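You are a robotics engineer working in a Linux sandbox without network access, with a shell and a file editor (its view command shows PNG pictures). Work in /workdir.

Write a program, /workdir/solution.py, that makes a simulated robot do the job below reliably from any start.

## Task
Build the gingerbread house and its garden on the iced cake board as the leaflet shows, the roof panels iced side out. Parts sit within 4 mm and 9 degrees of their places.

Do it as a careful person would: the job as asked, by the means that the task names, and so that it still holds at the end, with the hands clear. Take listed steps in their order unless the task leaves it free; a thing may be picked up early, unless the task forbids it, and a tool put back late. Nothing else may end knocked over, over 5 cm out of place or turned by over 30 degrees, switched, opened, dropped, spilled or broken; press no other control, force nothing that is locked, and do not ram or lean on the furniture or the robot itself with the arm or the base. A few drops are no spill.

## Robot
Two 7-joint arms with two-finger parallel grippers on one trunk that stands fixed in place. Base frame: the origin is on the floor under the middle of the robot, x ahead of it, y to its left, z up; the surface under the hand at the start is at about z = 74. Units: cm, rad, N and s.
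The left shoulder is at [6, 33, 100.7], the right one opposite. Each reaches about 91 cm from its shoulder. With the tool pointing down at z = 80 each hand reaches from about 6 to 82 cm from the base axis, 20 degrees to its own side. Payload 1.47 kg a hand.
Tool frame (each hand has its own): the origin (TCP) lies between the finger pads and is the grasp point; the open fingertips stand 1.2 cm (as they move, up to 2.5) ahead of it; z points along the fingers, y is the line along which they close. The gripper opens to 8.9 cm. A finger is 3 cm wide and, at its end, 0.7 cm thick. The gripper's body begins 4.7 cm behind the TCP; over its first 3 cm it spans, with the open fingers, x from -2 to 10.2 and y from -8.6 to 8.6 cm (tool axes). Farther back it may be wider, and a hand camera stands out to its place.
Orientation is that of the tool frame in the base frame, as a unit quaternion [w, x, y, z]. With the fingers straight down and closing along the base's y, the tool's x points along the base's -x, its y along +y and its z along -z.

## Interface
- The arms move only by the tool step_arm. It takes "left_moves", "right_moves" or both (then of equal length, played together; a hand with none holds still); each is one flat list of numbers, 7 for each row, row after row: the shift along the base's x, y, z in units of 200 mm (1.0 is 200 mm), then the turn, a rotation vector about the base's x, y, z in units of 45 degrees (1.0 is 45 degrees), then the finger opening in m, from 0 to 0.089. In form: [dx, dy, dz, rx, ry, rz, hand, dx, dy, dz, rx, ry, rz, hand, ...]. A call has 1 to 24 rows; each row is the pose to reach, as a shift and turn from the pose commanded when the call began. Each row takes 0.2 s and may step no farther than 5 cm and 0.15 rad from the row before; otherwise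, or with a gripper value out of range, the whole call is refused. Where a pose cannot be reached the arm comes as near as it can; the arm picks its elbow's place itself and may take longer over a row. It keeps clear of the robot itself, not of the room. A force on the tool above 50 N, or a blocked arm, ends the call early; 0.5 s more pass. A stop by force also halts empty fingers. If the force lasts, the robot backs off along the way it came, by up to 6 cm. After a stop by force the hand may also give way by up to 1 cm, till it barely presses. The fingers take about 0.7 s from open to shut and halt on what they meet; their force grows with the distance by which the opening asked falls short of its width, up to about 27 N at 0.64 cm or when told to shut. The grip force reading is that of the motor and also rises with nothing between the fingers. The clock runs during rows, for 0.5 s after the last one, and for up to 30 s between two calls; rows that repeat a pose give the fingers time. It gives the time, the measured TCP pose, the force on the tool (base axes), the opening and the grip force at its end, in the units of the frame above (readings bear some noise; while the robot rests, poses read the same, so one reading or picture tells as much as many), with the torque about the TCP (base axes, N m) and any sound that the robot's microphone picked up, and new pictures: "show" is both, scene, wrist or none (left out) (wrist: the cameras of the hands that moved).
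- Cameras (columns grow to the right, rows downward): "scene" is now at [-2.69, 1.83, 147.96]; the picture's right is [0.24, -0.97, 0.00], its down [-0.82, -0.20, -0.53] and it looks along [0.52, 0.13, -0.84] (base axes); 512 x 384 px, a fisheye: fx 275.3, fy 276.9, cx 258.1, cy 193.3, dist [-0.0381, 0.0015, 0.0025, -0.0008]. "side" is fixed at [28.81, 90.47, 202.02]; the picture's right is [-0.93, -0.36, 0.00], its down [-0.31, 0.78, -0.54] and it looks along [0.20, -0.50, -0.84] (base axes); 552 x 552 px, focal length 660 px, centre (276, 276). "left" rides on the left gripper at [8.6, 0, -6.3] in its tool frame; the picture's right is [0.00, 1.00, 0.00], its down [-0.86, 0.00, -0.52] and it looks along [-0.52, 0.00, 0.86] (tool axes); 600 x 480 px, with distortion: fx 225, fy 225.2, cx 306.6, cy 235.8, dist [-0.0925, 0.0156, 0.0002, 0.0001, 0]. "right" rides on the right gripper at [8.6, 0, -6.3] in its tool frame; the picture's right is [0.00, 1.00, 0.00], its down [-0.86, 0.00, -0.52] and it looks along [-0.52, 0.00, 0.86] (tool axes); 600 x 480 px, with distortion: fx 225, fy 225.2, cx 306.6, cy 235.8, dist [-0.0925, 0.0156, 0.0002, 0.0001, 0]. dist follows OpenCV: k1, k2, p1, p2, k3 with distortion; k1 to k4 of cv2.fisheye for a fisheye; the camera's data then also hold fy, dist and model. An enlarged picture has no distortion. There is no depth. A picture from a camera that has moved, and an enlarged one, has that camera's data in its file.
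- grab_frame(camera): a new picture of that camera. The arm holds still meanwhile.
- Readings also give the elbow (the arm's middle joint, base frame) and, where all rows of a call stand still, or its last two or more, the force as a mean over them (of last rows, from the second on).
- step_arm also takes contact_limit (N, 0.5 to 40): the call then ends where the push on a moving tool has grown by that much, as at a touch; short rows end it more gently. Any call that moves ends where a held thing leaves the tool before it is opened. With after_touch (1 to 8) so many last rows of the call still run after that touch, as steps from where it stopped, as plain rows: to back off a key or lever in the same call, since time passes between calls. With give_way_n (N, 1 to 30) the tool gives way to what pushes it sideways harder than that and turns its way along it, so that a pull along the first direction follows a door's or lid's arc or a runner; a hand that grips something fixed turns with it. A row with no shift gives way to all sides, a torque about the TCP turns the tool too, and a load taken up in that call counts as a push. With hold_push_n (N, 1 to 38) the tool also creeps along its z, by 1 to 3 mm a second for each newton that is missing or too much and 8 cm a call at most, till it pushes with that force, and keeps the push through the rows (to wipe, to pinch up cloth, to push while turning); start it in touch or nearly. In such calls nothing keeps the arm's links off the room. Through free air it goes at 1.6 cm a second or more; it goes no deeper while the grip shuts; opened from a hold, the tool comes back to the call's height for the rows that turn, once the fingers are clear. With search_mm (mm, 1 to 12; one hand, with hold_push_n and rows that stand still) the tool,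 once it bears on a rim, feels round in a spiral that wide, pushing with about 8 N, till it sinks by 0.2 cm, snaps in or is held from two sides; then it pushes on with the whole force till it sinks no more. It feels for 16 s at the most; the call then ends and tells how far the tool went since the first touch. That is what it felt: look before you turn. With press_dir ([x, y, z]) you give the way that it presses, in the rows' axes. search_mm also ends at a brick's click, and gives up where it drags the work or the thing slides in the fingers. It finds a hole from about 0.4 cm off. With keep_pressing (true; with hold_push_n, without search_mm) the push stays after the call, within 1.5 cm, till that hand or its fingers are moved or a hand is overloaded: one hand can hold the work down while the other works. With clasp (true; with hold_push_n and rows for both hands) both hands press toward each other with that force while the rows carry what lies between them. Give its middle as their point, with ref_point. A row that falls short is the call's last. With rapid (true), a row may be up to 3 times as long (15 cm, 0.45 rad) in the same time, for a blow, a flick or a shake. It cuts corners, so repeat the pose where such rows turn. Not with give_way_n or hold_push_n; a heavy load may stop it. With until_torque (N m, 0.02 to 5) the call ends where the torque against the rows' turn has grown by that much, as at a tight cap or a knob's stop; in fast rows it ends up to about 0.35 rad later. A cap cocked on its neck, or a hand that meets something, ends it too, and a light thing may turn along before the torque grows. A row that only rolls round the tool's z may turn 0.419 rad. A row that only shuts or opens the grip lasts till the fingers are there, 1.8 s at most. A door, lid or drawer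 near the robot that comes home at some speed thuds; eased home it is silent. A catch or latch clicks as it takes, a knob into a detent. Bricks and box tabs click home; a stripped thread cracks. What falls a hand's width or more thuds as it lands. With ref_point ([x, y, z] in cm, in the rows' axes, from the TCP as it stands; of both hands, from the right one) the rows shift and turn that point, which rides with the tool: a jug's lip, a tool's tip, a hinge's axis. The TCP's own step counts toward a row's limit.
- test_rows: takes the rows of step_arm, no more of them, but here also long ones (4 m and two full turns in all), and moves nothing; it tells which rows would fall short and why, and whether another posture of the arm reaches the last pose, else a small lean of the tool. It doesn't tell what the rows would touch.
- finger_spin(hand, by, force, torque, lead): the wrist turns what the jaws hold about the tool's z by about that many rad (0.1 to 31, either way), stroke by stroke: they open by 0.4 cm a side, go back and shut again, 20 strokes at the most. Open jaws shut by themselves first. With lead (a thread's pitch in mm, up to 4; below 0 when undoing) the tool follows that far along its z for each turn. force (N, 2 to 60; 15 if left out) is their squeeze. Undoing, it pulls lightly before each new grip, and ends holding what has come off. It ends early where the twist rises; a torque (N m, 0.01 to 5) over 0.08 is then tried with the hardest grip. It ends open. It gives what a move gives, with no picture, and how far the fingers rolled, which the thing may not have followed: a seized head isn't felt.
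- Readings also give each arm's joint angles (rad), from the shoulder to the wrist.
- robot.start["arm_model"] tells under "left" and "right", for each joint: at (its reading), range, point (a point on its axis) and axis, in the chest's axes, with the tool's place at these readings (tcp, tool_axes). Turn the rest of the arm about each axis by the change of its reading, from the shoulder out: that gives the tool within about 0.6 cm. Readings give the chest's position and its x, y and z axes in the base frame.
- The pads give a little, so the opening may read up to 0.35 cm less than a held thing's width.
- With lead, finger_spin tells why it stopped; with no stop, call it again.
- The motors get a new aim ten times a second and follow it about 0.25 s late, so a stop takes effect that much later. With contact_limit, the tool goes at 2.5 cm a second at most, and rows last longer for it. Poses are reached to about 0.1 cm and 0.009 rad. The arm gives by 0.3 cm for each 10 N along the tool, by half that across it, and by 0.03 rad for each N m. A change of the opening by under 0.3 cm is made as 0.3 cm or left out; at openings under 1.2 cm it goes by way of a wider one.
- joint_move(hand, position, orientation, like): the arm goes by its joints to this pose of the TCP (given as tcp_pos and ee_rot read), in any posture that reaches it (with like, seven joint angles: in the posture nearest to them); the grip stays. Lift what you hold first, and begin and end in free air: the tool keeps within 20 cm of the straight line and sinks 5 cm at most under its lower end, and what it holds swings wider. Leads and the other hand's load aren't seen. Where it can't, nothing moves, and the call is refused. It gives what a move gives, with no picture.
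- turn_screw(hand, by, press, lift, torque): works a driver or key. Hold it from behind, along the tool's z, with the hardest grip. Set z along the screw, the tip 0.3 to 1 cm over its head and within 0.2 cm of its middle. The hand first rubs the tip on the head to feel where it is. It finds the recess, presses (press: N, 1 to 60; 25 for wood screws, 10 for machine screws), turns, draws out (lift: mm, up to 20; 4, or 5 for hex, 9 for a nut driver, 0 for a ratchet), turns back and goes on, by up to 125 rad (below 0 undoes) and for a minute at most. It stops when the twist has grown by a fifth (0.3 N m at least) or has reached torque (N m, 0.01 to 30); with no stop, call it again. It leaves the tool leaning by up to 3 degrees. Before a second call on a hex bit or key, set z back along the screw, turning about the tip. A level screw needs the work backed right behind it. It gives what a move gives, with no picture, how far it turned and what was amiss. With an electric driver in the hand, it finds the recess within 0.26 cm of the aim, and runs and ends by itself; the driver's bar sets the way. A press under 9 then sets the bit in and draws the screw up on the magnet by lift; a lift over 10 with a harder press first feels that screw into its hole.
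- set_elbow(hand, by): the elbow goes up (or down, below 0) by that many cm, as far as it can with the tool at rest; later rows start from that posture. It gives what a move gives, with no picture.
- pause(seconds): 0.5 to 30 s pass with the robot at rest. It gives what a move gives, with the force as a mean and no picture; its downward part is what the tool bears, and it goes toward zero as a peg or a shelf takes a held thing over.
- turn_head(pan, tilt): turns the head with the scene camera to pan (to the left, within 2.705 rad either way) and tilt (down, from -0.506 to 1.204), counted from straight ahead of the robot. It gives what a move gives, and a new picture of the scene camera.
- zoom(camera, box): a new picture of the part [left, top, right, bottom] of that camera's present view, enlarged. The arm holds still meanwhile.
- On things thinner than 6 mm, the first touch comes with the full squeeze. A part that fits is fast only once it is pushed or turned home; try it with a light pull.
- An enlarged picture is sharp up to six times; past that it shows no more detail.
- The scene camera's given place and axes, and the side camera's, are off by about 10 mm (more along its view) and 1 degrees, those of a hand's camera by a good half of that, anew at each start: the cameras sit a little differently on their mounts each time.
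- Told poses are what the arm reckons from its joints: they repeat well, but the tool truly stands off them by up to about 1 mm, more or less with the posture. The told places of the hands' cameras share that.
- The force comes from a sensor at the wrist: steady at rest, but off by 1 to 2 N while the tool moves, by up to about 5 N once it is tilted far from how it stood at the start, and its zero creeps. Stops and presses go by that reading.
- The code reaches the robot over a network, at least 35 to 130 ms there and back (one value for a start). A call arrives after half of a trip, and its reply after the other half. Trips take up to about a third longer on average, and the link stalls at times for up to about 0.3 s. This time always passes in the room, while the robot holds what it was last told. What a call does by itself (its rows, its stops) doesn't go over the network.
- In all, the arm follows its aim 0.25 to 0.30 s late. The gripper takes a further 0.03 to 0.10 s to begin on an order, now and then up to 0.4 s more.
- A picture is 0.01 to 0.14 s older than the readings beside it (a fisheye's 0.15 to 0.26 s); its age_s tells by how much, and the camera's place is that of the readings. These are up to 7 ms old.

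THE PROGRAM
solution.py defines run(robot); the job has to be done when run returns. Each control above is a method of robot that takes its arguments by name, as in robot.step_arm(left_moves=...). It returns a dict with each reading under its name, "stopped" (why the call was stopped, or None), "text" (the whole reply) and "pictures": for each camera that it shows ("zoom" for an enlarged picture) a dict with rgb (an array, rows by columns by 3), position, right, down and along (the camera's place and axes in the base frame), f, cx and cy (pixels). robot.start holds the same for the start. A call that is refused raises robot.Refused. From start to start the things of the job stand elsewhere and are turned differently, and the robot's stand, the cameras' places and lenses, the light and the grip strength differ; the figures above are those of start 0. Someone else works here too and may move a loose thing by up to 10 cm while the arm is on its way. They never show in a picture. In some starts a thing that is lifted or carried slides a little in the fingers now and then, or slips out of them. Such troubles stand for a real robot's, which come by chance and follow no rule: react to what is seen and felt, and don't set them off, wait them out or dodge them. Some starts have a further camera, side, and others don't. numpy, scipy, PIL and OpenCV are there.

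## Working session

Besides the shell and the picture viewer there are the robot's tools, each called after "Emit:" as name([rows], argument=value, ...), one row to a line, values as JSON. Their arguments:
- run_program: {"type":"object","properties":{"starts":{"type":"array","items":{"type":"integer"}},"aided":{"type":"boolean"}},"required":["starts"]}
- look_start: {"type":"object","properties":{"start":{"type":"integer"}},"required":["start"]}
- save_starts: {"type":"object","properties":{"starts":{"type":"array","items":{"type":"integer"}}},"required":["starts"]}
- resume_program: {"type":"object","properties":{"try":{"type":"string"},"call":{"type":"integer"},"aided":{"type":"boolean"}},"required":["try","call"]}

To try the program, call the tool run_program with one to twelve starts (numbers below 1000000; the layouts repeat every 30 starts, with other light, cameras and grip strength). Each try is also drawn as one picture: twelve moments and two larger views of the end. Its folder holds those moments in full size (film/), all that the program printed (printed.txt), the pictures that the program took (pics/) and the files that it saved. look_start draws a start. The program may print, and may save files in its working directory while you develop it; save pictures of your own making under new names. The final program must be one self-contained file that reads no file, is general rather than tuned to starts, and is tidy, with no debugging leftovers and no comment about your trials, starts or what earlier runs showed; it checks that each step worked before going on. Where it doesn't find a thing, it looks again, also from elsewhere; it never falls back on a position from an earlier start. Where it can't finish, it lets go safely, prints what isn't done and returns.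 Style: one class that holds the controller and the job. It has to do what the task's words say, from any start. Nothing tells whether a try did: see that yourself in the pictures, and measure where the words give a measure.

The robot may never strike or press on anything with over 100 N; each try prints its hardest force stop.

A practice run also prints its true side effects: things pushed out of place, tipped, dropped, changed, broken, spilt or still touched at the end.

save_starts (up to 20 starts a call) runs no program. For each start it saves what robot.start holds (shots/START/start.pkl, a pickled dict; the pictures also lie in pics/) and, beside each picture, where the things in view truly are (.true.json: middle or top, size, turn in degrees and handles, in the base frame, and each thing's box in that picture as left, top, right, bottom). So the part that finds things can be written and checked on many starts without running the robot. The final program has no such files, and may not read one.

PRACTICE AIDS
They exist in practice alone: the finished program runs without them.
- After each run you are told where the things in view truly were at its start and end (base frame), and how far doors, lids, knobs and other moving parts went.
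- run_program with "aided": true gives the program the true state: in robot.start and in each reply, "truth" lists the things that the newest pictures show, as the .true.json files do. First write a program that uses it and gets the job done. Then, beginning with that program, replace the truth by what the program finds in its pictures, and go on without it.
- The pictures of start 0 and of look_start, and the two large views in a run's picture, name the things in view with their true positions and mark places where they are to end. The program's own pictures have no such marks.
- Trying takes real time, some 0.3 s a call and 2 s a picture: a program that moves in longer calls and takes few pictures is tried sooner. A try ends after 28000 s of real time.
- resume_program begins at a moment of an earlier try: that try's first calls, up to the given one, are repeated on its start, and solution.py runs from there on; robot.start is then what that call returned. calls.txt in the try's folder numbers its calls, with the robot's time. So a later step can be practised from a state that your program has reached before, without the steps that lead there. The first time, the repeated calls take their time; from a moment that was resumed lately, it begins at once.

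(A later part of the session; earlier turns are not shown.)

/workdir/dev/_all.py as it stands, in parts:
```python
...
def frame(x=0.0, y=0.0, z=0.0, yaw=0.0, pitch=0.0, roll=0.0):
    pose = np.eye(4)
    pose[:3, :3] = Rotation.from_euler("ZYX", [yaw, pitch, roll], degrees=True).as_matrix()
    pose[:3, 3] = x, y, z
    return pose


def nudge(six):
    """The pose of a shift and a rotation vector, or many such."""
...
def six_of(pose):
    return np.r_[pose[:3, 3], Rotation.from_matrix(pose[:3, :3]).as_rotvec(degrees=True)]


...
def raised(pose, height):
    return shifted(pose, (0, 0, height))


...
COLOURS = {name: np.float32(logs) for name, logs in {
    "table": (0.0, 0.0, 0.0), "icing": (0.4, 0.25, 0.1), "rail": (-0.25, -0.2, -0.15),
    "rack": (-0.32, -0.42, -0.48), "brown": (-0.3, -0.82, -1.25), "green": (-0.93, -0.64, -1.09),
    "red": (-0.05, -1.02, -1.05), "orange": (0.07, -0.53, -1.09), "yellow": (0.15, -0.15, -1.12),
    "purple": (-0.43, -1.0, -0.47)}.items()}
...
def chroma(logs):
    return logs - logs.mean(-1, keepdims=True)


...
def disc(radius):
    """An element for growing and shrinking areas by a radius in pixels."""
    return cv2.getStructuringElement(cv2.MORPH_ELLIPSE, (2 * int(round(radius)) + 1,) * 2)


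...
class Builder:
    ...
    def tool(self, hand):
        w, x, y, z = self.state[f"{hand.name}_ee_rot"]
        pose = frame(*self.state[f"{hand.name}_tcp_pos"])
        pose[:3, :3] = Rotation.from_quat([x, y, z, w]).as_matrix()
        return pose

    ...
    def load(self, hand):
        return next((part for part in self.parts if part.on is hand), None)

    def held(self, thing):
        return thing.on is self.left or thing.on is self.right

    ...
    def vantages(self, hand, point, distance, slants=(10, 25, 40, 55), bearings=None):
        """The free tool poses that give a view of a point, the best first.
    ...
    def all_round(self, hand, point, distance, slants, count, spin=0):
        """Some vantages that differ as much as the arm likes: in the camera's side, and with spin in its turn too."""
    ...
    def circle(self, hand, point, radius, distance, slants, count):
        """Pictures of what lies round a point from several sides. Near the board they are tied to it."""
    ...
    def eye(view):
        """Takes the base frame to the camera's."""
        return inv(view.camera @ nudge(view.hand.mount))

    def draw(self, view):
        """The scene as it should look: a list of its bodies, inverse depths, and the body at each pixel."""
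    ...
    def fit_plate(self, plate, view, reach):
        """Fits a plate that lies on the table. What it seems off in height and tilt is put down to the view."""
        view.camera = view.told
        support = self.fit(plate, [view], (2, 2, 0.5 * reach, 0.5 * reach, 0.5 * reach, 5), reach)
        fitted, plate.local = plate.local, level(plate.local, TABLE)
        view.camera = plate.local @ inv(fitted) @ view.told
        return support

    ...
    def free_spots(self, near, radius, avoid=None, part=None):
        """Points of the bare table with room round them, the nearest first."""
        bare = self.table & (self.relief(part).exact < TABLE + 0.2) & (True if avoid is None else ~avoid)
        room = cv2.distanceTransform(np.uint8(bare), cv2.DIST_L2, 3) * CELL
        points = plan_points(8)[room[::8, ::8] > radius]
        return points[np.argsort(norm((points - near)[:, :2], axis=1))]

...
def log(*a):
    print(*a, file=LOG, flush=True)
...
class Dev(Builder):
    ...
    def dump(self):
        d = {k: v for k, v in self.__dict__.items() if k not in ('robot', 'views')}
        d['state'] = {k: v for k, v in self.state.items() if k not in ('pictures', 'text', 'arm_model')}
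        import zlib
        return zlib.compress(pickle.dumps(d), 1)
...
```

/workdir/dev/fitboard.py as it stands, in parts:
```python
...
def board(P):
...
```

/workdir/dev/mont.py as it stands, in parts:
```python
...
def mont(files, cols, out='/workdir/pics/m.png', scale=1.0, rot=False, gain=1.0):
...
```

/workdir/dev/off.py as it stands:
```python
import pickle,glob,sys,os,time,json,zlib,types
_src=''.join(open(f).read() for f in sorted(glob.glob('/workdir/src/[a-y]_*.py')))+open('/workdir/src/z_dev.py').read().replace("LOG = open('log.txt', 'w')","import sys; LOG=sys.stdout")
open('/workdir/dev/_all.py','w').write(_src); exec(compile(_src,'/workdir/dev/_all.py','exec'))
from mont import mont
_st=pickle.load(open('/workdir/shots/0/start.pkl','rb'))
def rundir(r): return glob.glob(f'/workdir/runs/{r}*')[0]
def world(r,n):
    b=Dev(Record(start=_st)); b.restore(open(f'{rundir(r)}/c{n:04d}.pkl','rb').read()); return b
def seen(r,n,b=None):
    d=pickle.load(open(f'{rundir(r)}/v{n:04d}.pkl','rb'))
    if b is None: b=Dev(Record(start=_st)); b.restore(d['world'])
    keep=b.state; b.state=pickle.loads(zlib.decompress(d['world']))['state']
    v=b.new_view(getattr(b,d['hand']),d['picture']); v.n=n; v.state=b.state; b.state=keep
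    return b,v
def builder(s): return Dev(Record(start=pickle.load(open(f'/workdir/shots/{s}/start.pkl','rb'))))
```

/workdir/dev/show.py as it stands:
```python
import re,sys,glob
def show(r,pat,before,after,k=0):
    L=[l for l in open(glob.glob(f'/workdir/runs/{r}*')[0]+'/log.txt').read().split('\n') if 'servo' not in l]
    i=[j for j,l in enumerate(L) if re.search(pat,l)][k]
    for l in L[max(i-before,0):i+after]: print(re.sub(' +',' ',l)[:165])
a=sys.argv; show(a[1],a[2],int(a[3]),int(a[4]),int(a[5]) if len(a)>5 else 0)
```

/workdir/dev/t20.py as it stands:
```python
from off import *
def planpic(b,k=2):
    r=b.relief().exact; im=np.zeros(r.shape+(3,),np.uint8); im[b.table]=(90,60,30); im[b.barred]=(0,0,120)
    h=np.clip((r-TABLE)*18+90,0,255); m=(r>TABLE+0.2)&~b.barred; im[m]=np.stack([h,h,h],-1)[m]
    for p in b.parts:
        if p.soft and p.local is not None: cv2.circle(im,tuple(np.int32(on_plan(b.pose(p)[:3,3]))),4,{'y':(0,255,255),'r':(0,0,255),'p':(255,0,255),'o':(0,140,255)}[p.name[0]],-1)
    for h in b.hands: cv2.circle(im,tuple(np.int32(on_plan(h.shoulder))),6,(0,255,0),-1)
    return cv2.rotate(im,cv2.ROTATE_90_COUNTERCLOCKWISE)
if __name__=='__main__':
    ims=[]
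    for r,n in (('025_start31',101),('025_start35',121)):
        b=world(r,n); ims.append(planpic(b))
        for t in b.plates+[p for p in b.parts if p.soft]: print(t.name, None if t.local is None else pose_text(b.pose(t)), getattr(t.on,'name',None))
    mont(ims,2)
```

```bash
cd /workdir/dev; cat > t25.py <<'EOF'
from t20 import *
n=sorted(int(f[-8:-4]) for f in glob.glob(rundir('026_start34')+'/c*.pkl'))
print(n)
b=world('026_start34',[k for k in n if k>117][0]); part=b.load(b.left); hand=b.left
S=b.free_spots(b.tool(hand)[:3,3], part.size/2+2); print(len(S), S[:3], part.size)
im=planpic(b)
b2=world('026_start35',616); pt=raised(b2.board.local,2)[:3,3]
print([len(list(b2.vantages(h,pt,24))) for h in b2.hands], [len(b2.all_round(h,pt+(0,0,2.5),24,(20,35,50),3)) for h in b2.hands])
mont([im],1)
EOF
python t25.py; cd ../runs; grep -h TROUBLE 026_start35/log.txt 026_start38/log.txt | uniq -c; python ../dev/show.py 026_start38 'back$' 0 200 | grep -E -A1 'verify (roof|candy)|expected|located' | grep -v '^--' | head -32 | cut -c1-140
```

```text
[46, 58, 79, 99, 118, 128, 138, 146, 156, 164, 172, 180, 197]
151 [[72.  1. 74.]
 [72. -1. 74.]
 [72.  3. 74.]] 18.617195
[0, 25] [3, 3]
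      2 TROUBLE the roof panel did not go into its place
      1 TROUBLE the candy stick is not where it was
      1 TROUBLE the purple gumdrop does not sit in its place
      8 TROUBLE the left hand gets no view of a place
      5 TROUBLE the roof panel did not go into its place
      2 TROUBLE the man did not go into its place
      8 TROUBLE the roof panel has shifted under the parts on it
 verify roof panel 0.93 0.9 False TRUE [ 0.17 0.26 -0.12] true-belief [-0.13 -0.18 -0.05] yaw 0.2 tilt 45
 misplacement 0.37 0.5
 verify roof panel 0.77 0.86 False TRUE [ 0.11 -0.05 -0.12] true-belief [ 0.29 -0.02 0.14] yaw -0.1 tilt 45
 misplacement 0.29 0.6
 verify candy stick 0.73 0.79 False TRUE [ 0.13 0.15 -0.16] true-belief [0.28 0.05 0.07] yaw 0.6 tilt 11
 misplacement 0.24 0.7
 expected 0.79 0.89
 misplacement 0.37 0.8
 expected 0.82 0.88
 misplacement 0.4 0.9
 expected 0.82 0.88
 misplacement 0.41 0.7
 expected 0.83 0.88
 misplacement 0.4 0.9
 expected 0.82 0.89
 misplacement 0.4 0.9
 expected 0.8 0.89
 misplacement 0.42 0.9
 expected 0.81 0.89
 misplacement 0.4 0.7
 expected 0.82 0.89
 misplacement 0.4 0.7
```

View /workdir/pics/m.png

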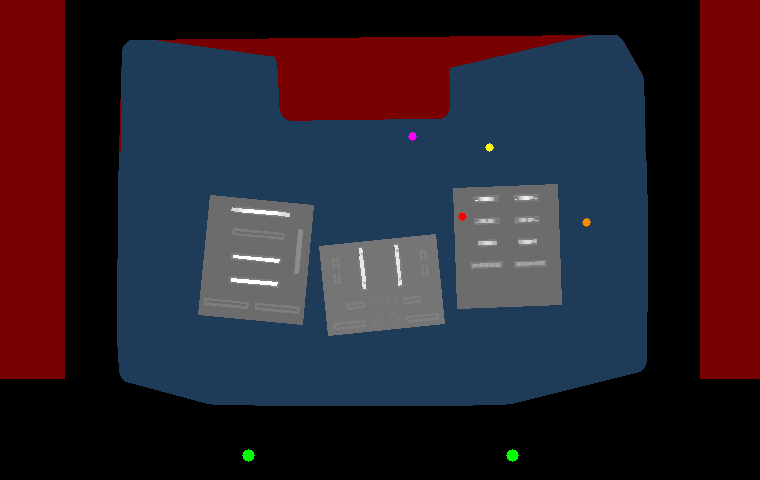

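```bash
cd /workdir/runs; grep -h 'verify.*TRUE' 026_start35/log.txt 026_start38/log.txt | sed 's/  */ /g; s/true-belief.*//; s/verify//; s/False//' | awk '{$1=$1};1' | sort | awk '{k=$1; a[k]=a[k] " " substr($0,index($0,"[")); if(k=="tree"){b[$2]=b[$2] " " substr($0,index($0,"["))}} END{for(k in a) if(k!="tree") print k,a[k]; for(k in b) print k,b[k]}'; python - <<'EOF'
import json,glob
for t in json.load(open(glob.glob('/workdir/shots/0/**/*side*.true.json',recursive=True)[0]))['things' if 0 else slice(None)][:3] if isinstance(json.load(open(glob.glob('/workdir/shots/0/**/*side*.true.json',recursive=True)[0])),list) else list(json.load(open(glob.glob('/workdir/shots/0/**/*side*.true.json',recursive=True)[0])).items())[:1]: print(str(t)[:400])
EOF
python ../dev/show.py 026_start35 'candy stick is not where' 5 12;  python ../dev/show.py 026_start35 'purple gumdrop does not' 8 8; python ../dev/show.py 026_start38 'man did not' 6 1;  python ../dev/show.py 026_start38 'man did not' 6 1 1
```

```text
gable  [-0.13 0.06 -0.1 ] [ 0.1 0.07 -0.1 ] [-0.12 0.09 -0.1 ] [-0.09 0.05 -0.1 ] [ 0.08 0.12 -0.1 ] [-0.09 0.02 -0.1 ]
fence  [ 0.02 -0.09 -0.15] [-0. -0.01 -0.15] [ 0.05 0.02 -0.15] [-0.09 -0.16 -0.15] [ 0.06 -0.08 -0.15] [-0. -0.05 -0.15]
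candy  [ 0.13 0.15 -0.16] [ 0.03 0.14 -0.16] [-0.03 0.12 -0.06]
wall  [ 0.09 -0.01 -0.1 ] [-0.1 0.08 -0.1 ] [-0.12 0.07 -0.1 ] [-0.08 -0.02 -0.1 ] [ 0.12 -0. -0.1 ] [-0.11 -0.01 -0.1 ]
roof  [ 0.01 -0.07 -0.12] [-0.01 0.13 -0.12] [ 0.11 -0.05 -0.12] [ 0.17 0.26 -0.12] [ 0.01 -0.07 -0.12] [-0.04 -0.11 -0.12]
man  [-0. 0.02 -0.07] [-0.09 -0.09 -0.07] [-0.02 -0.1 -0.07] [-0.01 0.01 -0.07] [ 0.05 -0.04 -0.07] [-0.09 -0.1 -0.07]
foot  [-0.03 -0.01 -0.07] [-0.1 -0.11 -0.07] [ 0.05 -0.12 -0.07] [-0.07 0.07 -0.07] [-0.03 -0.01 -0.07] [ 0.01 0.13 -0.07]
top  [ 0.06 -0.22 -0.07] [-0.03 -0.01 -0.07] [ 0.04 0.03 -0.07] [ 0.03 -0.18 -0.07] [ 0.04 -0.02 -0.07] [-0.22 -0.13 -0.07]
('time_s', 0.0)
== #246 t=601 cpu=71 real=807 put roof panel
 plan 0.4 left [63.37 32.84 76.3 ] ypr [3.36 0. 0. ] [0. 0. 2.] ypr [ -0. 0. 180.]
 fit house rack v[249] reach 0.6 support 0.76 moved [ 0.04 -0.12 -0.19 -0.06 0.28 0.09] 
 fit candy stick v[249] reach 0.3 support 0.05 moved [ 0. -0.02 -0. -0. 0. -0.02] true-belief [1.04 0.05 0. ] yaw -0.4 tilt 11
 coverage 0.16 true-belief [1.04 0.05 0. ] yaw -0.4 tilt 11
TROUBLE the candy stick is not where it was
== #249 t=611 cpu=72 real=817 trouble
 fit candy stick v[254, 257, 260] reach 0.5 support 0.20 moved [ 0.43 0.05 0. -0.03 -0.18 -0.23] true-belief [ 0.61 -0.01 -0. ] yaw -0.2 tilt 11
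 expected 0.2 0.5
 fit candy stick v[254, 257, 260] reach 0.6 support 0.60 moved [-0.12 0.01 -0.01 -2.15 0.67 0.42] true-belief [ 0.21 -0.01 0.02] yaw -0.2 tilt 11
 located 1.89 0.6 [64.09 32.9 76.29] ypr [3.23 0.44 5.01]
 fit candy stick v[254, 257, 260] reach 0.6 support 0.61 moved [ 0.03 -0.01 0.05 4.79 0.23 0.06] true-belief [-0.21 -0.01 -0.01] yaw -0.2 tilt 11
 located 1.88 0.61 [64.09 32.9 76.29] ypr [-176.76 -0.4 -164.52]
 fit candy stick v[254, 257, 260] reach 0.6 support 0.61 moved [-0.09 -0.03 -0.04 2.68 0.41 1.45] true-belief [ 0.21 -0.01 0.01] yaw -0.2 tilt 11
 located 1.88 0.61 [64.09 32.9 76.29] ypr [ 3.23 0.35 -20.72]
 misplacement 25.89 69.2
 plan 0.4 left [64.09 32.9 76.29] ypr [3.23 0.44 0. ] [0. 0. 2.] ypr [ -0. 0. 180.]
 hover 1.72 2.4 
 fit board v[466] reach 0.6 support 0.96 moved [ 0.29 0.1 0.06 0.37 -0.05 0.02] true-belief [-0.13 -0.03 -0.1 ] yaw -0.5 tilt 0
 fit purple gumdrop v[467] reach 0.3 support 0.98 moved [-0.09 -0.01 -0.03 0.11 2.97 0. ] 
 #471 stopped: stopped in row 7 (right hand): the force on the tool changed by as much as was asked; the 
 sank [-0. -0.01 -0.14 0.1 0.13 -0.04] 0.14 [-0.6, -0.3, -0.1] 
 fit board v[475] reach 0.6 support 0.94 moved [-0.01 0. 0.1 0.34 -0.05 -0.01] true-belief [-0.13 -0.03 -0.14] yaw -0.4 tilt 0
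 fit purple gumdrop v[476] reach 0.5 support 0.99 moved [ 0. 0.02 -0.01 2.29 2.9 -0. ] 
 verify purple gumdrop 0.99 0.02 False 
TROUBLE the purple gumdrop does not sit in its place
== #476 t=1153 cpu=135 real=1548 trouble
 fit board v[479] reach 0.6 support 0.79 moved [-0.03 -0.08 -0.06 -0.06 0.16 -0.12] true-belief [-0.1 0.04 0.02] yaw -0.3 tilt 0
 fit board v[483] reach 0.6 support 0.93 moved [-0.02 0.09 0.05 0.18 0.1 0.08] true-belief [-0.08 -0.05 -0.09] yaw -0.4 tilt 0
 fit purple gumdrop v[478, 482] reach 0.45 support 0.92 moved [-0.1 -0.1 -0. 0. -0. -0. ] 
 misplacement 0.08 0.0
== #483 t=1166 cpu=139 real=1568 put purple gumdrop
 fit orange gumdrop v[486, 489] reach 0.45 support 0.25 moved [-0.03 -0.55 0. 0. 0. -0. ] 
 #620 stopped: stopped in row 9 (right hand): the force on the tool changed by as much as was asked; the 
 sank [-0.03 0.01 -0.3 0.21 0.48 -0.21] 0.3 [0.2, 0.0, -0.1] true-belief [-0.14 0. -0.37] yaw -0.3 tilt 0
 searched [ 0. -0.11 -0.3 -1.05 0.11 0.15] 0.29 [-0.1, -0.5, 3.8] true-belief [-0.07 0.05 -0.36] yaw -0.2 tilt 1
 #625 stopped: stopped in row 14 (right hand): the force on the tool changed by as much as was asked; the
 stood at 0.3897021473487854 true-belief [-0.13 -0.06 -0.36] yaw -0.2 tilt 1
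 gripped 0 0.64 27.9
TROUBLE the man did not go into its place
 #639 stopped: stopped in row 9 (right hand): the force on the tool changed by as much as was asked; the 
 sank [-0. -0.04 -0.42 -0.01 0.5 -0.05] 0.41 [0.6, 0.2, -0.2] true-belief [-0.16 0.07 -0.48] yaw -0.1 tilt 0
 searched [-0.14 0.04 -0.4 -0.42 1.33 -0.01] 0.42 [3.1, 0.1, 0.7] true-belief [-0.15 0.06 -0.49] yaw -0.1 tilt 1
 #644 stopped: stopped in row 14 (right hand): the force on the tool changed by as much as was asked; the
 stood at 0.5399980944176832 true-belief [-0.13 0.04 -0.51] yaw -0.2 tilt 1
 gripped 0 0.64 27.4
TROUBLE the man did not go into its place
```

```bash
cd /workdir/dev; cat > t26.py <<'EOF'
from t20 import *
import collections
Z=[]
for r in sorted(glob.glob('/workdir/runs/026*')):
    r=r.split('/')[-1]; L=open(rundir(r)+'/log.txt').read().split('\n')
    import re
    n0=sorted(int(f[-8:-4]) for f in glob.glob(rundir(r)+'/c*.pkl'))[0]
    b=world(r,n0); b.quiet=1
    for h in b.hands:
        ns=[int(re.search(r'v\[(\d+)',L[i-1]).group(1)) for i,l in enumerate(L) if 'mount '+h.name in l][:5]
        S=[]
        for n in ns:
            _,v=seen(r,n,b); keep=b.board.local; b.fit_plate(b.board,v,0.6); S.append((v.told,b.eye(v)@b.board.local)); b.board.local=keep
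        def misses(x):
            board=b.board.local@frame(*x[6:8],x[9],yaw=x[8])
            return np.concatenate([x[:6]/0.6,*(six_of(inv(board)@t@nudge(x[:6])@s)/np.repeat([0.05,0.15],3) for t,s in S)])
        best=least_squares(misses,np.r_[h.mount,0,0,0,0]); Z.append(best.x[9]); print(r[-2:],h.name[0],round(best.x[9],2),(best.x[:6]-h.mount).round(2),end=' | ')
print(np.mean(Z),np.std(Z))
EOF
python t26.py; cd ../runs; grep -h -B3 pinch 026*/log.txt 025*/log.txt | awk '/fit board/{k="board"} /fit house/{k="house"} /fit garden/{k="garden"} /pinch/{s[k]+=$2;n[k]++} END{for(k in s) print k,s[k]/n[k],n[k]}'
```

```text
30 l -0.03 [ 0.01 -0.02  0.02  0.01 -0.02  0.02] | 30 r -0.09 [-0.01 -0.05  0.07  0.    0.01  0.  ] | 31 l 0.1 [-0.01  0.1  -0.05  0.08  0.03  0.02] | 31 r 0.01 [ 0.    0.01 -0.01  0.01  0.   -0.  ] | 32 l 0.06 [ 0.    0.03 -0.04  0.01  0.01 -0.02] | 32 r -0.19 [-0.03 -0.1   0.15  0.03  0.03 -0.02] | 34 l -0.01 [-0.   -0.    0.01  0.01  0.01  0.01] | 34 r -0.02 [-0.01 -0.01  0.02  0.    0.02 -0.02] | 35 l -0.11 [ 0.02 -0.07  0.07  0.02  0.01 -0.01] | 35 r -0.08 [-0.   -0.05  0.06 -0.    0.01  0.01] | 36 l 0.05 [-0.    0.03 -0.03 -0.   -0.   -0.  ] | 36 r -0.05 [ 0.   -0.02  0.03  0.01 -0.02  0.02] | 38 l 0.05 [ 0.01  0.02 -0.04 -0.   -0.   -0.  ] | 38 r -0.03 [-0.   -0.02  0.02  0.   -0.    0.01] | 39 l 0.08 [-0.01  0.05 -0.05  0.03  0.    0.01] | 39 r -0.04 [-0.01 -0.02  0.03  0.    0.01  0.  ] | -0.02023781023676895 0.0734315756927073
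garden -0.149 30
house -0.2208 25
board -0.29129 31
```

```bash
cd /workdir/dev; cat > t27.py <<'EOF'
from t20 import *
import collections
D=collections.defaultdict(list)
for r in ['026_start35','026_start38','025_start30','025_start33','025_start37','025_start6','025_start39']:
    ns=sorted(int(f[-8:-4]) for f in glob.glob(rundir(r)+'/v*.pkl'))[16::3]
    for n in ns:
        b,v=seen(r,n); bodies,near,owner=b.draw(v); tones=chroma(v.logs-v.hand.tint)
        for i,body in enumerate(bodies+[Record(colour='table',thing=None)]):
            if body.colour is None or body.thing is not None and getattr(body.thing,'loose',0) and not b.held(body.thing): continue
            m=cv2.erode(np.uint8(owner==(i if i<len(bodies) else -1)),disc(2))>0
            if m.sum()>150: D[body.colour].append(np.r_[np.median(tones[m],axis=0),np.median((v.logs-v.hand.tint)[m].mean(-1))])
pickle.dump(dict(D),open('col.pkl','wb'))
im=np.full((700,700,3),255,np.uint8); U=np.array([[1,0,-1]/np.sqrt(2),[-1,2,-1]/np.sqrt(6)])
col={'brown':(30,60,120),'green':(0,150,0),'red':(0,0,255),'orange':(0,140,255),'yellow':(0,210,210),'purple':(200,0,200),'icing':(170,170,170),'rack':(60,60,60),'rail':(255,200,100),'table':(255,0,0)}
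P=lambda t:tuple(np.int32((150,300)+(U@t[:3])*(400,-400)))
for c,A in D.items():
    for t in A: cv2.circle(im,P(t),2,col[c],-1)
    cv2.line(im,P(np.zeros(3)),P(chroma(COLOURS[c])),(0,0,0),1); print(c,len(A),np.percentile(np.array(A)[:,3],[1,50,99]))
mont([im],1)
EOF
python t27.py
```

```text
icing 269 [-0.41  0.11  0.44]
rail 145 [-0.84 -0.31  0.13]
rack 565 [-1.27 -0.47 -0.1 ]
brown 1000 [-1.78 -0.86 -0.11]
table 271 [-0.66 -0.04  0.24]
green 357 [-1.51 -1.05 -0.61]
red 111 [-1.05 -0.7   0.22]
yellow 58 [-0.99 -0.49 -0.19]
purple 38 [-1.49 -0.67 -0.4 ]
orange 40 [-1.36 -0.57 -0.4 ]
```

View /workdir/pics/m.png

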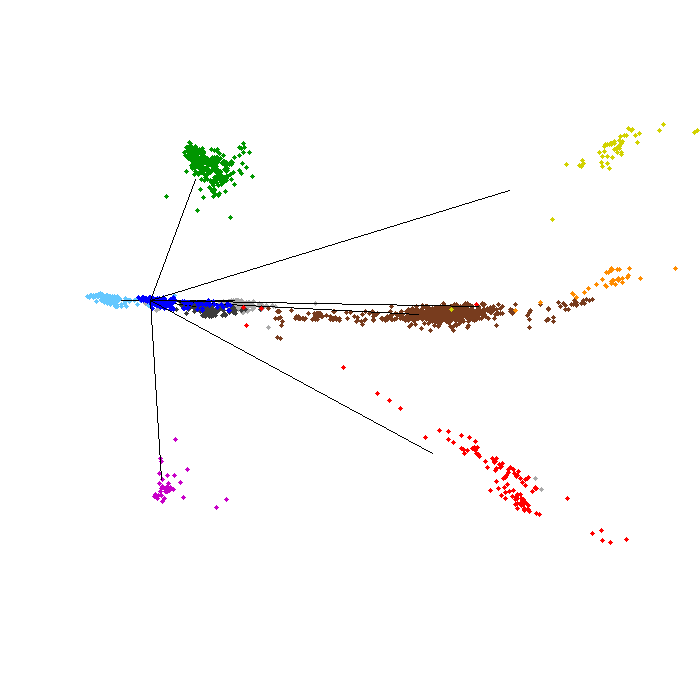

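```bash
cd /workdir; wc -l src/*.py; cat dev/build.py dev/ed.py; cat src/a_geometry.py src/b_models.py
```

```text
   131 src/a_geometry.py
   181 src/b_models.py
   126 src/c_vision.py
   121 src/d_head.py
   192 src/e_move.py
   309 src/f_see.py
    78 src/g_ready.py
   149 src/h_layout.py
   179 src/j_panels.py
   167 src/k_loose.py
   245 src/l_handle.py
    71 src/m_job.py
    85 src/z_dev.py
  2034 total
"""build.py SCRIPTFILE [RUN CALL] -> solution.py with the dev harness"""
import sys,glob
src=''.join(open(f).read() for f in sorted(glob.glob('/workdir/src/[a-y]_*.py')))
if sys.argv[1]=='final': out=src
else:
    out=src+open('/workdir/src/z_dev.py').read()+f"\nRESUME={(sys.argv[2],int(sys.argv[3])) if len(sys.argv)>2 else None!r}\n"+open(sys.argv[1]).read()
compile(out,'solution.py','exec'); open('/workdir/solution.py','w').write(out)
def sub(f,a,b,n=1):
    f='/workdir/src/'+f; s=open(f).read(); assert s.count(a)>=1,(f,a); open(f,'w').write(s.replace(a,b) if n==0 else s.replace(a,b,n))
def method(f,name,text):
    """replace a method (and its decorators) by text"""
    import re
    f='/workdir/src/'+f; s=open(f).read()
    m=re.search(r'(    @\w+\n)?    def '+name+r'\(.*?(?=\n\n    (def |@|# ---)|\Z)',s,re.S); assert m,name
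    tail=s[m.end():]
    if not text.strip(): tail=tail[2:]
    open(f,'w').write(s[:m.start()]+text.strip('\n')+(tail if tail or not text.strip() else '\n'))
"""Builds the gingerbread house and its garden on the iced cake board.

Lengths are in cm and angles in degrees. A pose is a 4 x 4 matrix. A panel's own frame has its
origin in the middle of its lower edge, x along that edge, y through the panel and z up.
"""
import contextlib
import functools
import itertools
from types import SimpleNamespace as Record

import cv2
import numpy as np
from numpy.linalg import inv, norm
from scipy.optimize import least_squares
from scipy.spatial.transform import Rotation


# ---------------------------------------------------------------- geometry

def frame(x=0.0, y=0.0, z=0.0, yaw=0.0, pitch=0.0, roll=0.0):
    pose = np.eye(4)
    pose[:3, :3] = Rotation.from_euler("ZYX", [yaw, pitch, roll], degrees=True).as_matrix()
    pose[:3, 3] = x, y, z
    return pose


def nudge(six):
    """The pose of a shift and a rotation vector, or many such."""
    rows = np.reshape(six, (-1, 6))
    poses = np.tile(np.eye(4), (len(rows), 1, 1))
    poses[:, :3, :3] = Rotation.from_rotvec(rows[:, 3:], degrees=True).as_matrix()
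    poses[:, :3, 3] = rows[:, :3]
    return poses.reshape(np.shape(six)[:-1] + (4, 4))


def six_of(pose):
    return np.r_[pose[:3, 3], Rotation.from_matrix(pose[:3, :3]).as_rotvec(degrees=True)]


def apply(pose, points):
    return np.asarray(points, float) @ pose[:3, :3].T + pose[:3, 3]


def shifted(pose, shift):
    """The pose after a shift in the base frame; many shifts give many poses."""
    offset = np.zeros(np.shape(shift)[:-1] + (4, 4))
    offset[..., :3, 3] = shift
    return pose + offset


def raised(pose, height):
    return shifted(pose, (0, 0, height))


def backed(pose, distance):
    """A tool pose, drawn back as steeply upwards as the plane between its fingers allows."""
    return shifted(pose, distance * unit((0, 0, 1) - pose[2, 1] * pose[:3, 1]))


def unit(vector):
    return np.asarray(vector, float) / np.maximum(norm(vector, axis=-1, keepdims=True), 1e-9)


def dot(a, b):
    return np.sum(a * b, axis=-1)


def heading(vector):
    return np.degrees(np.arctan2(vector[1], vector[0]))


def angle_between(a, b):
    return np.degrees(np.arctan2(norm(np.cross(a, b)), np.dot(a, b)))


def wrap(angle):
    return (angle + 180) % 360 - 180


def level(pose, height):
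    """The same place and heading, but upright and at the given height."""
    return frame(*pose[:2, 3], height, heading(pose[:3, 0]))


def hand_pose(x, y, z, turn=0.0, lean=0.0, roll=0.0):
    """Fingers down. Turn 0 has the camera towards -x; a lean below 0 lifts the camera."""
    return frame(x, y, z, turn, -lean, roll) @ np.diag([-1.0, 1.0, -1.0, 1.0])


TURNS = np.array([frame(yaw=yaw) for yaw in range(0, 360, 15)])


def prism(outline, depth, pose=np.eye(4)):
    """An outline in x and z, drawn out along y."""
    flat = np.array(outline, float)
    if np.sum(flat[:, 0] * np.roll(flat[:, 1], -1) - flat[:, 1] * np.roll(flat[:, 0], -1)) < 0:
        flat = flat[::-1]
    n = len(flat)
    verts = np.vstack([np.insert(flat, 1, y, axis=1) for y in (-depth / 2, depth / 2)])
    faces = [list(range(n)), list(range(2 * n - 1, n - 1, -1))]
    faces += [[(i + 1) % n, i, i + n, (i + 1) % n + n] for i in range(n)]
    return apply(pose, verts), faces


def lathe(profile, pose=np.eye(4), n=16, hollow=False):
    """A profile of (radius, z), turned about z."""
    turn = np.arange(n) * 2 * np.pi / n
    verts = np.array([(r * np.cos(a), r * np.sin(a), z) for r, z in profile for a in turn])
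    m = len(profile)
    faces = [[k * n + i, k * n + (i + 1) % n, (k + 1) % m * n + (i + 1) % n, (k + 1) % m * n + i]
             for k in range(m if hollow else m - 1) for i in range(n)]
    if not hollow:
        faces += [list(range(n - 1, -1, -1)), list(range((m - 1) * n, m * n))]
    return apply(pose, verts), faces


def mesh(*solids):
    verts, faces = np.zeros((0, 3)), []
    for points, loops in solids:
        faces += [np.array(loop) + len(verts) for loop in loops]
        verts = np.vstack([verts, points])
    normals = np.array([unit(np.cross(verts[f], verts[np.roll(f, -1)]).sum(0)) for f in faces])
    owner = {(a, b): k for k, f in enumerate(faces) for a, b in zip(f, np.roll(f, -1))}
    edges = np.array([(a, b, k, owner[b, a]) for (a, b), k in owner.items()])
    return Record(verts=verts, faces=faces, normals=normals, edges=edges,
                  middles=np.array([verts[f].mean(0) for f in faces]))


def grid(*axes):
    return np.stack(np.meshgrid(*axes, indexing="ij"), -1).reshape(-1, len(axes)).astype(float)


# ---------------------------------------------------------------- what the things look like

TABLE = 74.0
ICING = 1.5     # the board's top, above the table
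DECK = 1.0      # a rack's top, above the table
THICK = 0.7     # every panel
RAIL = 0.58     # the height of the rails on the board

# Logarithms of red, green and blue, counted from those of the table.
COLOURS = {name: np.float32(logs) for name, logs in {
    "table": (0.0, 0.0, 0.0), "icing": (0.4, 0.25, 0.1), "rail": (-0.25, -0.2, -0.15),
    "rack": (-0.32, -0.42, -0.48), "brown": (-0.3, -0.82, -1.25), "green": (-0.93, -0.64, -1.09),
    "red": (-0.05, -1.02, -1.05), "orange": (0.07, -0.53, -1.09), "yellow": (0.15, -0.15, -1.12),
    "purple": (-0.43, -1.0, -0.47)}.items()}


def block(x, y, z, pose=np.eye(4)):
    """A box between the given bounds."""
    outline = [(x[0], z[0]), (x[1], z[0]), (x[1], z[1]), (x[0], z[1])]
    return prism(outline, abs(y[1] - y[0]), pose @ frame(y=np.mean(y)))


def slot(pose, length, height, runs=None):
    """The rails round a panel's foot. runs gives length and middle of each piece of a broken side."""
    def rail(span, where):
        side = [(0.19, 0), (0.19, height - 0.06), (0.13, height)]
        return prism(side + [(-x, z) for x, z in side[::-1]], span, pose @ where)

    return ([rail(span, frame(x, s * 0.585, yaw=90)) for span, x in runs or [(length, 0)] for s in (-1, 1)]
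            + [rail(1.5, frame(s * (length + 0.38) / 2)) for s in (-1, 1)])


def flat_kind(outline, bodies, **features):
    """A kind of part that is known by its outline. Its cloud is a spread of points within that."""
    outline = np.float32(outline)
    low, high = outline.min(0), outline.max(0)
    area = cv2.contourArea(outline)
    spread = grid(*(np.linspace(a + 0.2, b - 0.2, int((b - a) / np.sqrt(area / 70)) + 1) for a, b in zip(low, high)))
    cloud = np.insert([point for point in spread if cv2.pointPolygonTest(outline, point, False) > 0], 1, 0, axis=1)
    return Record(bodies=bodies, cloud=cloud, area=area, size=norm(high - low), soft=False, **features)


def panel(colour, grip, entry, span, half, stands=(0,)):
    """A panel, from the right half of its outline.

    grip is the height at which the TCP holds it, entry how far it sinks into its place.
    span tells how it can be held edge to edge: the height, the turn of the hand, the width and the opening.
    stands are the turns in its own plane at which it stays upright on the table.
    """
    outline = half + [(-x, z) for x, z in half[::-1] if x > 0]
    return flat_kind(outline, [(mesh(prism(outline, THICK)), colour)], grip=grip, entry=entry, width=THICK,
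                     spans=[span], stands=stands, foot=2 * max(x for x, z in half if z == 0))


def candy_stick():
    along = frame(pitch=90)
    bands = [lathe([(0.55, x - 0.4), (0.55, x + 0.4)], along) for x in np.arange(-3, 4) * 1.57]
    bodies = [(mesh(*bands), "red"), (mesh(lathe([(0.54, -5.5), (0.54, 5.5)], along)), "icing")]
    return flat_kind([(5.2, -0.55), (5.2, 0.55), (-5.2, 0.55), (-5.2, -0.55)], bodies,
                     grip=2.0, entry=1.0, width=1.1, spans=[], stands=(0,))


def gumdrop_kind(colour):
    shape = mesh(lathe([(0.895, 0.0), (0.84, 1.15), (0.65, 1.62), (0.3, 1.8)], n=24))
    return Record(bodies=[(shape, colour)], area=2.7, size=2.4, soft=True, entry=0.27, width=1.75)


WAIST = 0.7     # the height on a gumdrop at which it is held
HEAD = [(1.03 * np.cos(a), 5.15 + 1.03 * np.sin(a)) for a in np.radians([-30, -5, 20, 45, 75])]
KINDS = {
    "wall": panel("brown", 5.7, RAIL, (3.2, 0, 6.4, 7.8),
                  [(5, 0), (5, 6.4), (4.22, 6.4), (4.02, 6.2), (4.02, 3.18), (3.18, 3.18), (3.18, 6.2), (2.98, 6.4)],
                  stands=(0, 90, -90)),
    "gable": panel("brown", 10.6, 6.4, (2.0, 90, 8.16, 8.32),
                   [(3.88, 0), (4.08, 0.2), (4.08, 3.22), (4.92, 3.22), (4.92, 0.2), (5.12, 0),
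                    (6, 0), (6, 4.6), (7.2, 5.85), (6.65, 6.4), (6, 5.8), (0, 11.8)]),
    "roof panel": panel("brown", 8.3, 2.8, (4.2, 0, 8.4, 8.9), [(5.75, 0), (5.75, 8.4)], stands=(0, 180, 90, -90)),
    "candy stick": candy_stick(),
    "tree foot": panel("green", 4.6, RAIL, (2.6, 90, 4.0, 6.2),
                       [(2.6, 0), (1.6, 2.6), (2, 2.6), (1.05, 4.95), (0.62, 4.95), (0.42, 4.75), (0.42, 2.4)]),
    "tree top": panel("green", 7.8, 5.0, (2.6, 90, 4.0, 6.2),
                      [(0.42, 2.5), (0.42, 0.2), (0.62, 0), (2.6, 0), (1.6, 2.6), (2, 2.6), (1.15, 5), (1.5, 5),
                       (0.12, 7.55)]),
    "fence": panel("brown", 3.9, RAIL, (2.05, 90, 7.0, 8.2),
                   [(3.5, 0), (3.5, 2.5), (2.8, 3.3), (2.1, 2.5), (1.4, 3.3), (0.7, 2.5), (0, 3.3)]),
    "man": panel("brown", 5.6, RAIL, (3.4, 90, 4.6, 6.0),
                 [(0, 1.55), (0.35, 0), (1.7, 0), (1.0, 2.95), (2.08, 2.9), (2.3, 3.4), (2.08, 3.95), (1.0, 4.27),
                  (0.55, 4.3)] + HEAD),
    **{f"{colour} gumdrop": gumdrop_kind(colour) for colour in ("yellow", "red", "purple", "orange")},
}
CARRIES = {"wall": "gable", "gable": "roof panel", "roof panel": "candy stick", "tree foot": "tree top"}


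def on_board(x, y, yaw=0.0):
    return frame(x, y, ICING, yaw)


def on_rack(x, y):
    return frame(x, y, DECK)


def on_slope(side):
    """A roof panel's place: its lower edge in the gables' hooks, its iced side (-y) out."""
    return on_board(6 * side, 4.5, 90 * side) @ frame(z=5.8, roll=-45) @ frame(y=-THICK / 2)


# The leaflet's steps: kind of part, its rack, where it stands there, its place on the board.
LEAFLET = [
    *[("wall", "house rack", on_rack(6.4 * s, -11.5), on_board(4.5 * s, 4.5, 90)) for s in (-1, 1)],
    *[("gable", "house rack", on_rack(0, y), on_board(0, to)) for y, to in ((6.5, 8.1), (12, 0.9))],
    *[("roof panel", "house rack", on_rack(0, y), on_slope(s)) for y, s in ((-5.5, -1), (0.3, 1))],
    ("candy stick", "house rack", frame(10.4, 3, DECK + 1.3, 90), frame(0, 4.5, ICING + 12.46, 90)),
    *[("tree foot", "garden rack", on_rack(5 * s, 6.5), on_board(11 * s, 4.5, 90)) for s in (-1, 1)],
    *[("tree top", "garden rack", on_rack(5 * s, 12), on_board(11 * s, 4.5)) for s in (-1, 1)],
    ("yellow gumdrop", None, None, on_board(-2.1, -4.3)),
    ("red gumdrop", None, None, on_board(2.1, -4.3)),
    ("purple gumdrop", None, None, on_board(-2.1, -8.9)),
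    ("orange gumdrop", None, None, on_board(2.1, -8.9)),
    *[("fence", "garden rack", on_rack(5.5 * s, -4.5), on_board(9.2 * s, -9.2)) for s in (-1, 1)],
    *[("man", "garden rack", on_rack(5 * s, 1), on_board(7 * s, -4.5)) for s in (-1, 1)],
]


def board_bodies():
    ring = [(0.985, 0), (1.365, 0), (1.365, 0.21), (1.305, 0.27), (1.045, 0.27), (0.985, 0.21)]
    broken = {"wall": [(5.5, 0)], "tree foot": [(1.9, -1.7), (1.9, 1.7)]}
    rails = []
    for kind, _, _, place in LEAFLET:
        if kind in ("wall", "tree foot", "fence", "man"):
            rails += slot(place, KINDS[kind].foot + 0.11, RAIL, broken.get(kind))
        elif "gumdrop" in kind:
            rails.append(lathe(ring, place, hollow=True))
    return [(mesh(block((-14.5, 14.5), (-11.2, 11.2), (0, ICING))), "icing"), (mesh(*rails), "rail")]


def rack_bodies(name):
    holders = [solid for kind, rack, home, _ in LEAFLET if rack == name and kind != "candy stick"
               for solid in slot(home, KINDS[kind].foot + 0.15, 0.95)]
    return [(mesh(block((-13, 13), (-15, 15), (DECK - 0.5, DECK))), "rack"), (mesh(*holders), "rack")]


def fingertip(gap):
    """How far the fingertips stand ahead of the TCP."""
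    return np.interp(gap, (3.0, 5.0, 7.0, 8.9), (2.5, 2.3, 1.9, 1.2))


def hand_solids(gap):
    """The fingers, and all that is behind them, in the tool's frame."""
    a, tip = gap / 2, fingertip(gap)
    knuckle = 5.3 + 0.8 * a, np.interp(a, (0, 1.5, 2.5, 4.45), (-3.8, -4.6, -5.2, -7.0))
    link = [(a, tip - 3.8), (a + 1.6, tip - 4.1), knuckle, (5, knuckle[1] - 2.5), (a, -4.7)]
    fingers, rest = [], []
    for side in (frame(), frame(yaw=180)):
        fingers += [block((-1.6, 1.6), (a, a + 0.68), (tip - 3.8, tip), side),
                    block((-1.0, 1.0), (a + 0.68, a + 1.3), (tip - 4.2, tip - 0.85), side)]
        rest.append(prism(link, 2.6, side @ frame(yaw=90)))
    rest += [prism([(-2.1, -4.6), (2.1, -4.6), (3.8, -16), (-3.8, -16)], 10.2),
             block((-5.5, -2.5), (-1.7, 1.7), (-11.9, -7.5))]
    return fingers, rest


CAMERA_BODY = [prism([(7.0, -7.7), (8.8, -6.0), (10.7, -8.5), (8.8, -9.7)], 4.0),
               prism([(3.4, -11.0), (7.6, -8.2), (8.4, -9.3), (3.4, -12.6)], 1.6)]


CAMERA = frame(8.6, 0, -6.3) @ frame(pitch=-31.14) @ frame(yaw=90)


def skin(shape, spacing=0.8):
    """Points along all edges of a shape."""
    ends = shape.verts[shape.edges[shape.edges[:, 0] < shape.edges[:, 1], :2]]
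    points = np.vstack([np.linspace(a, b, int(norm(b - a) / spacing) + 2) for a, b in ends])
    return points[np.unique(np.rint(points * 4), axis=0, return_index=True)[1]]


@functools.cache
def hand_skin(gap):
    fingers, rest = hand_solids(gap)
    return skin(mesh(*fingers)), skin(mesh(*rest, *CAMERA_BODY))
```

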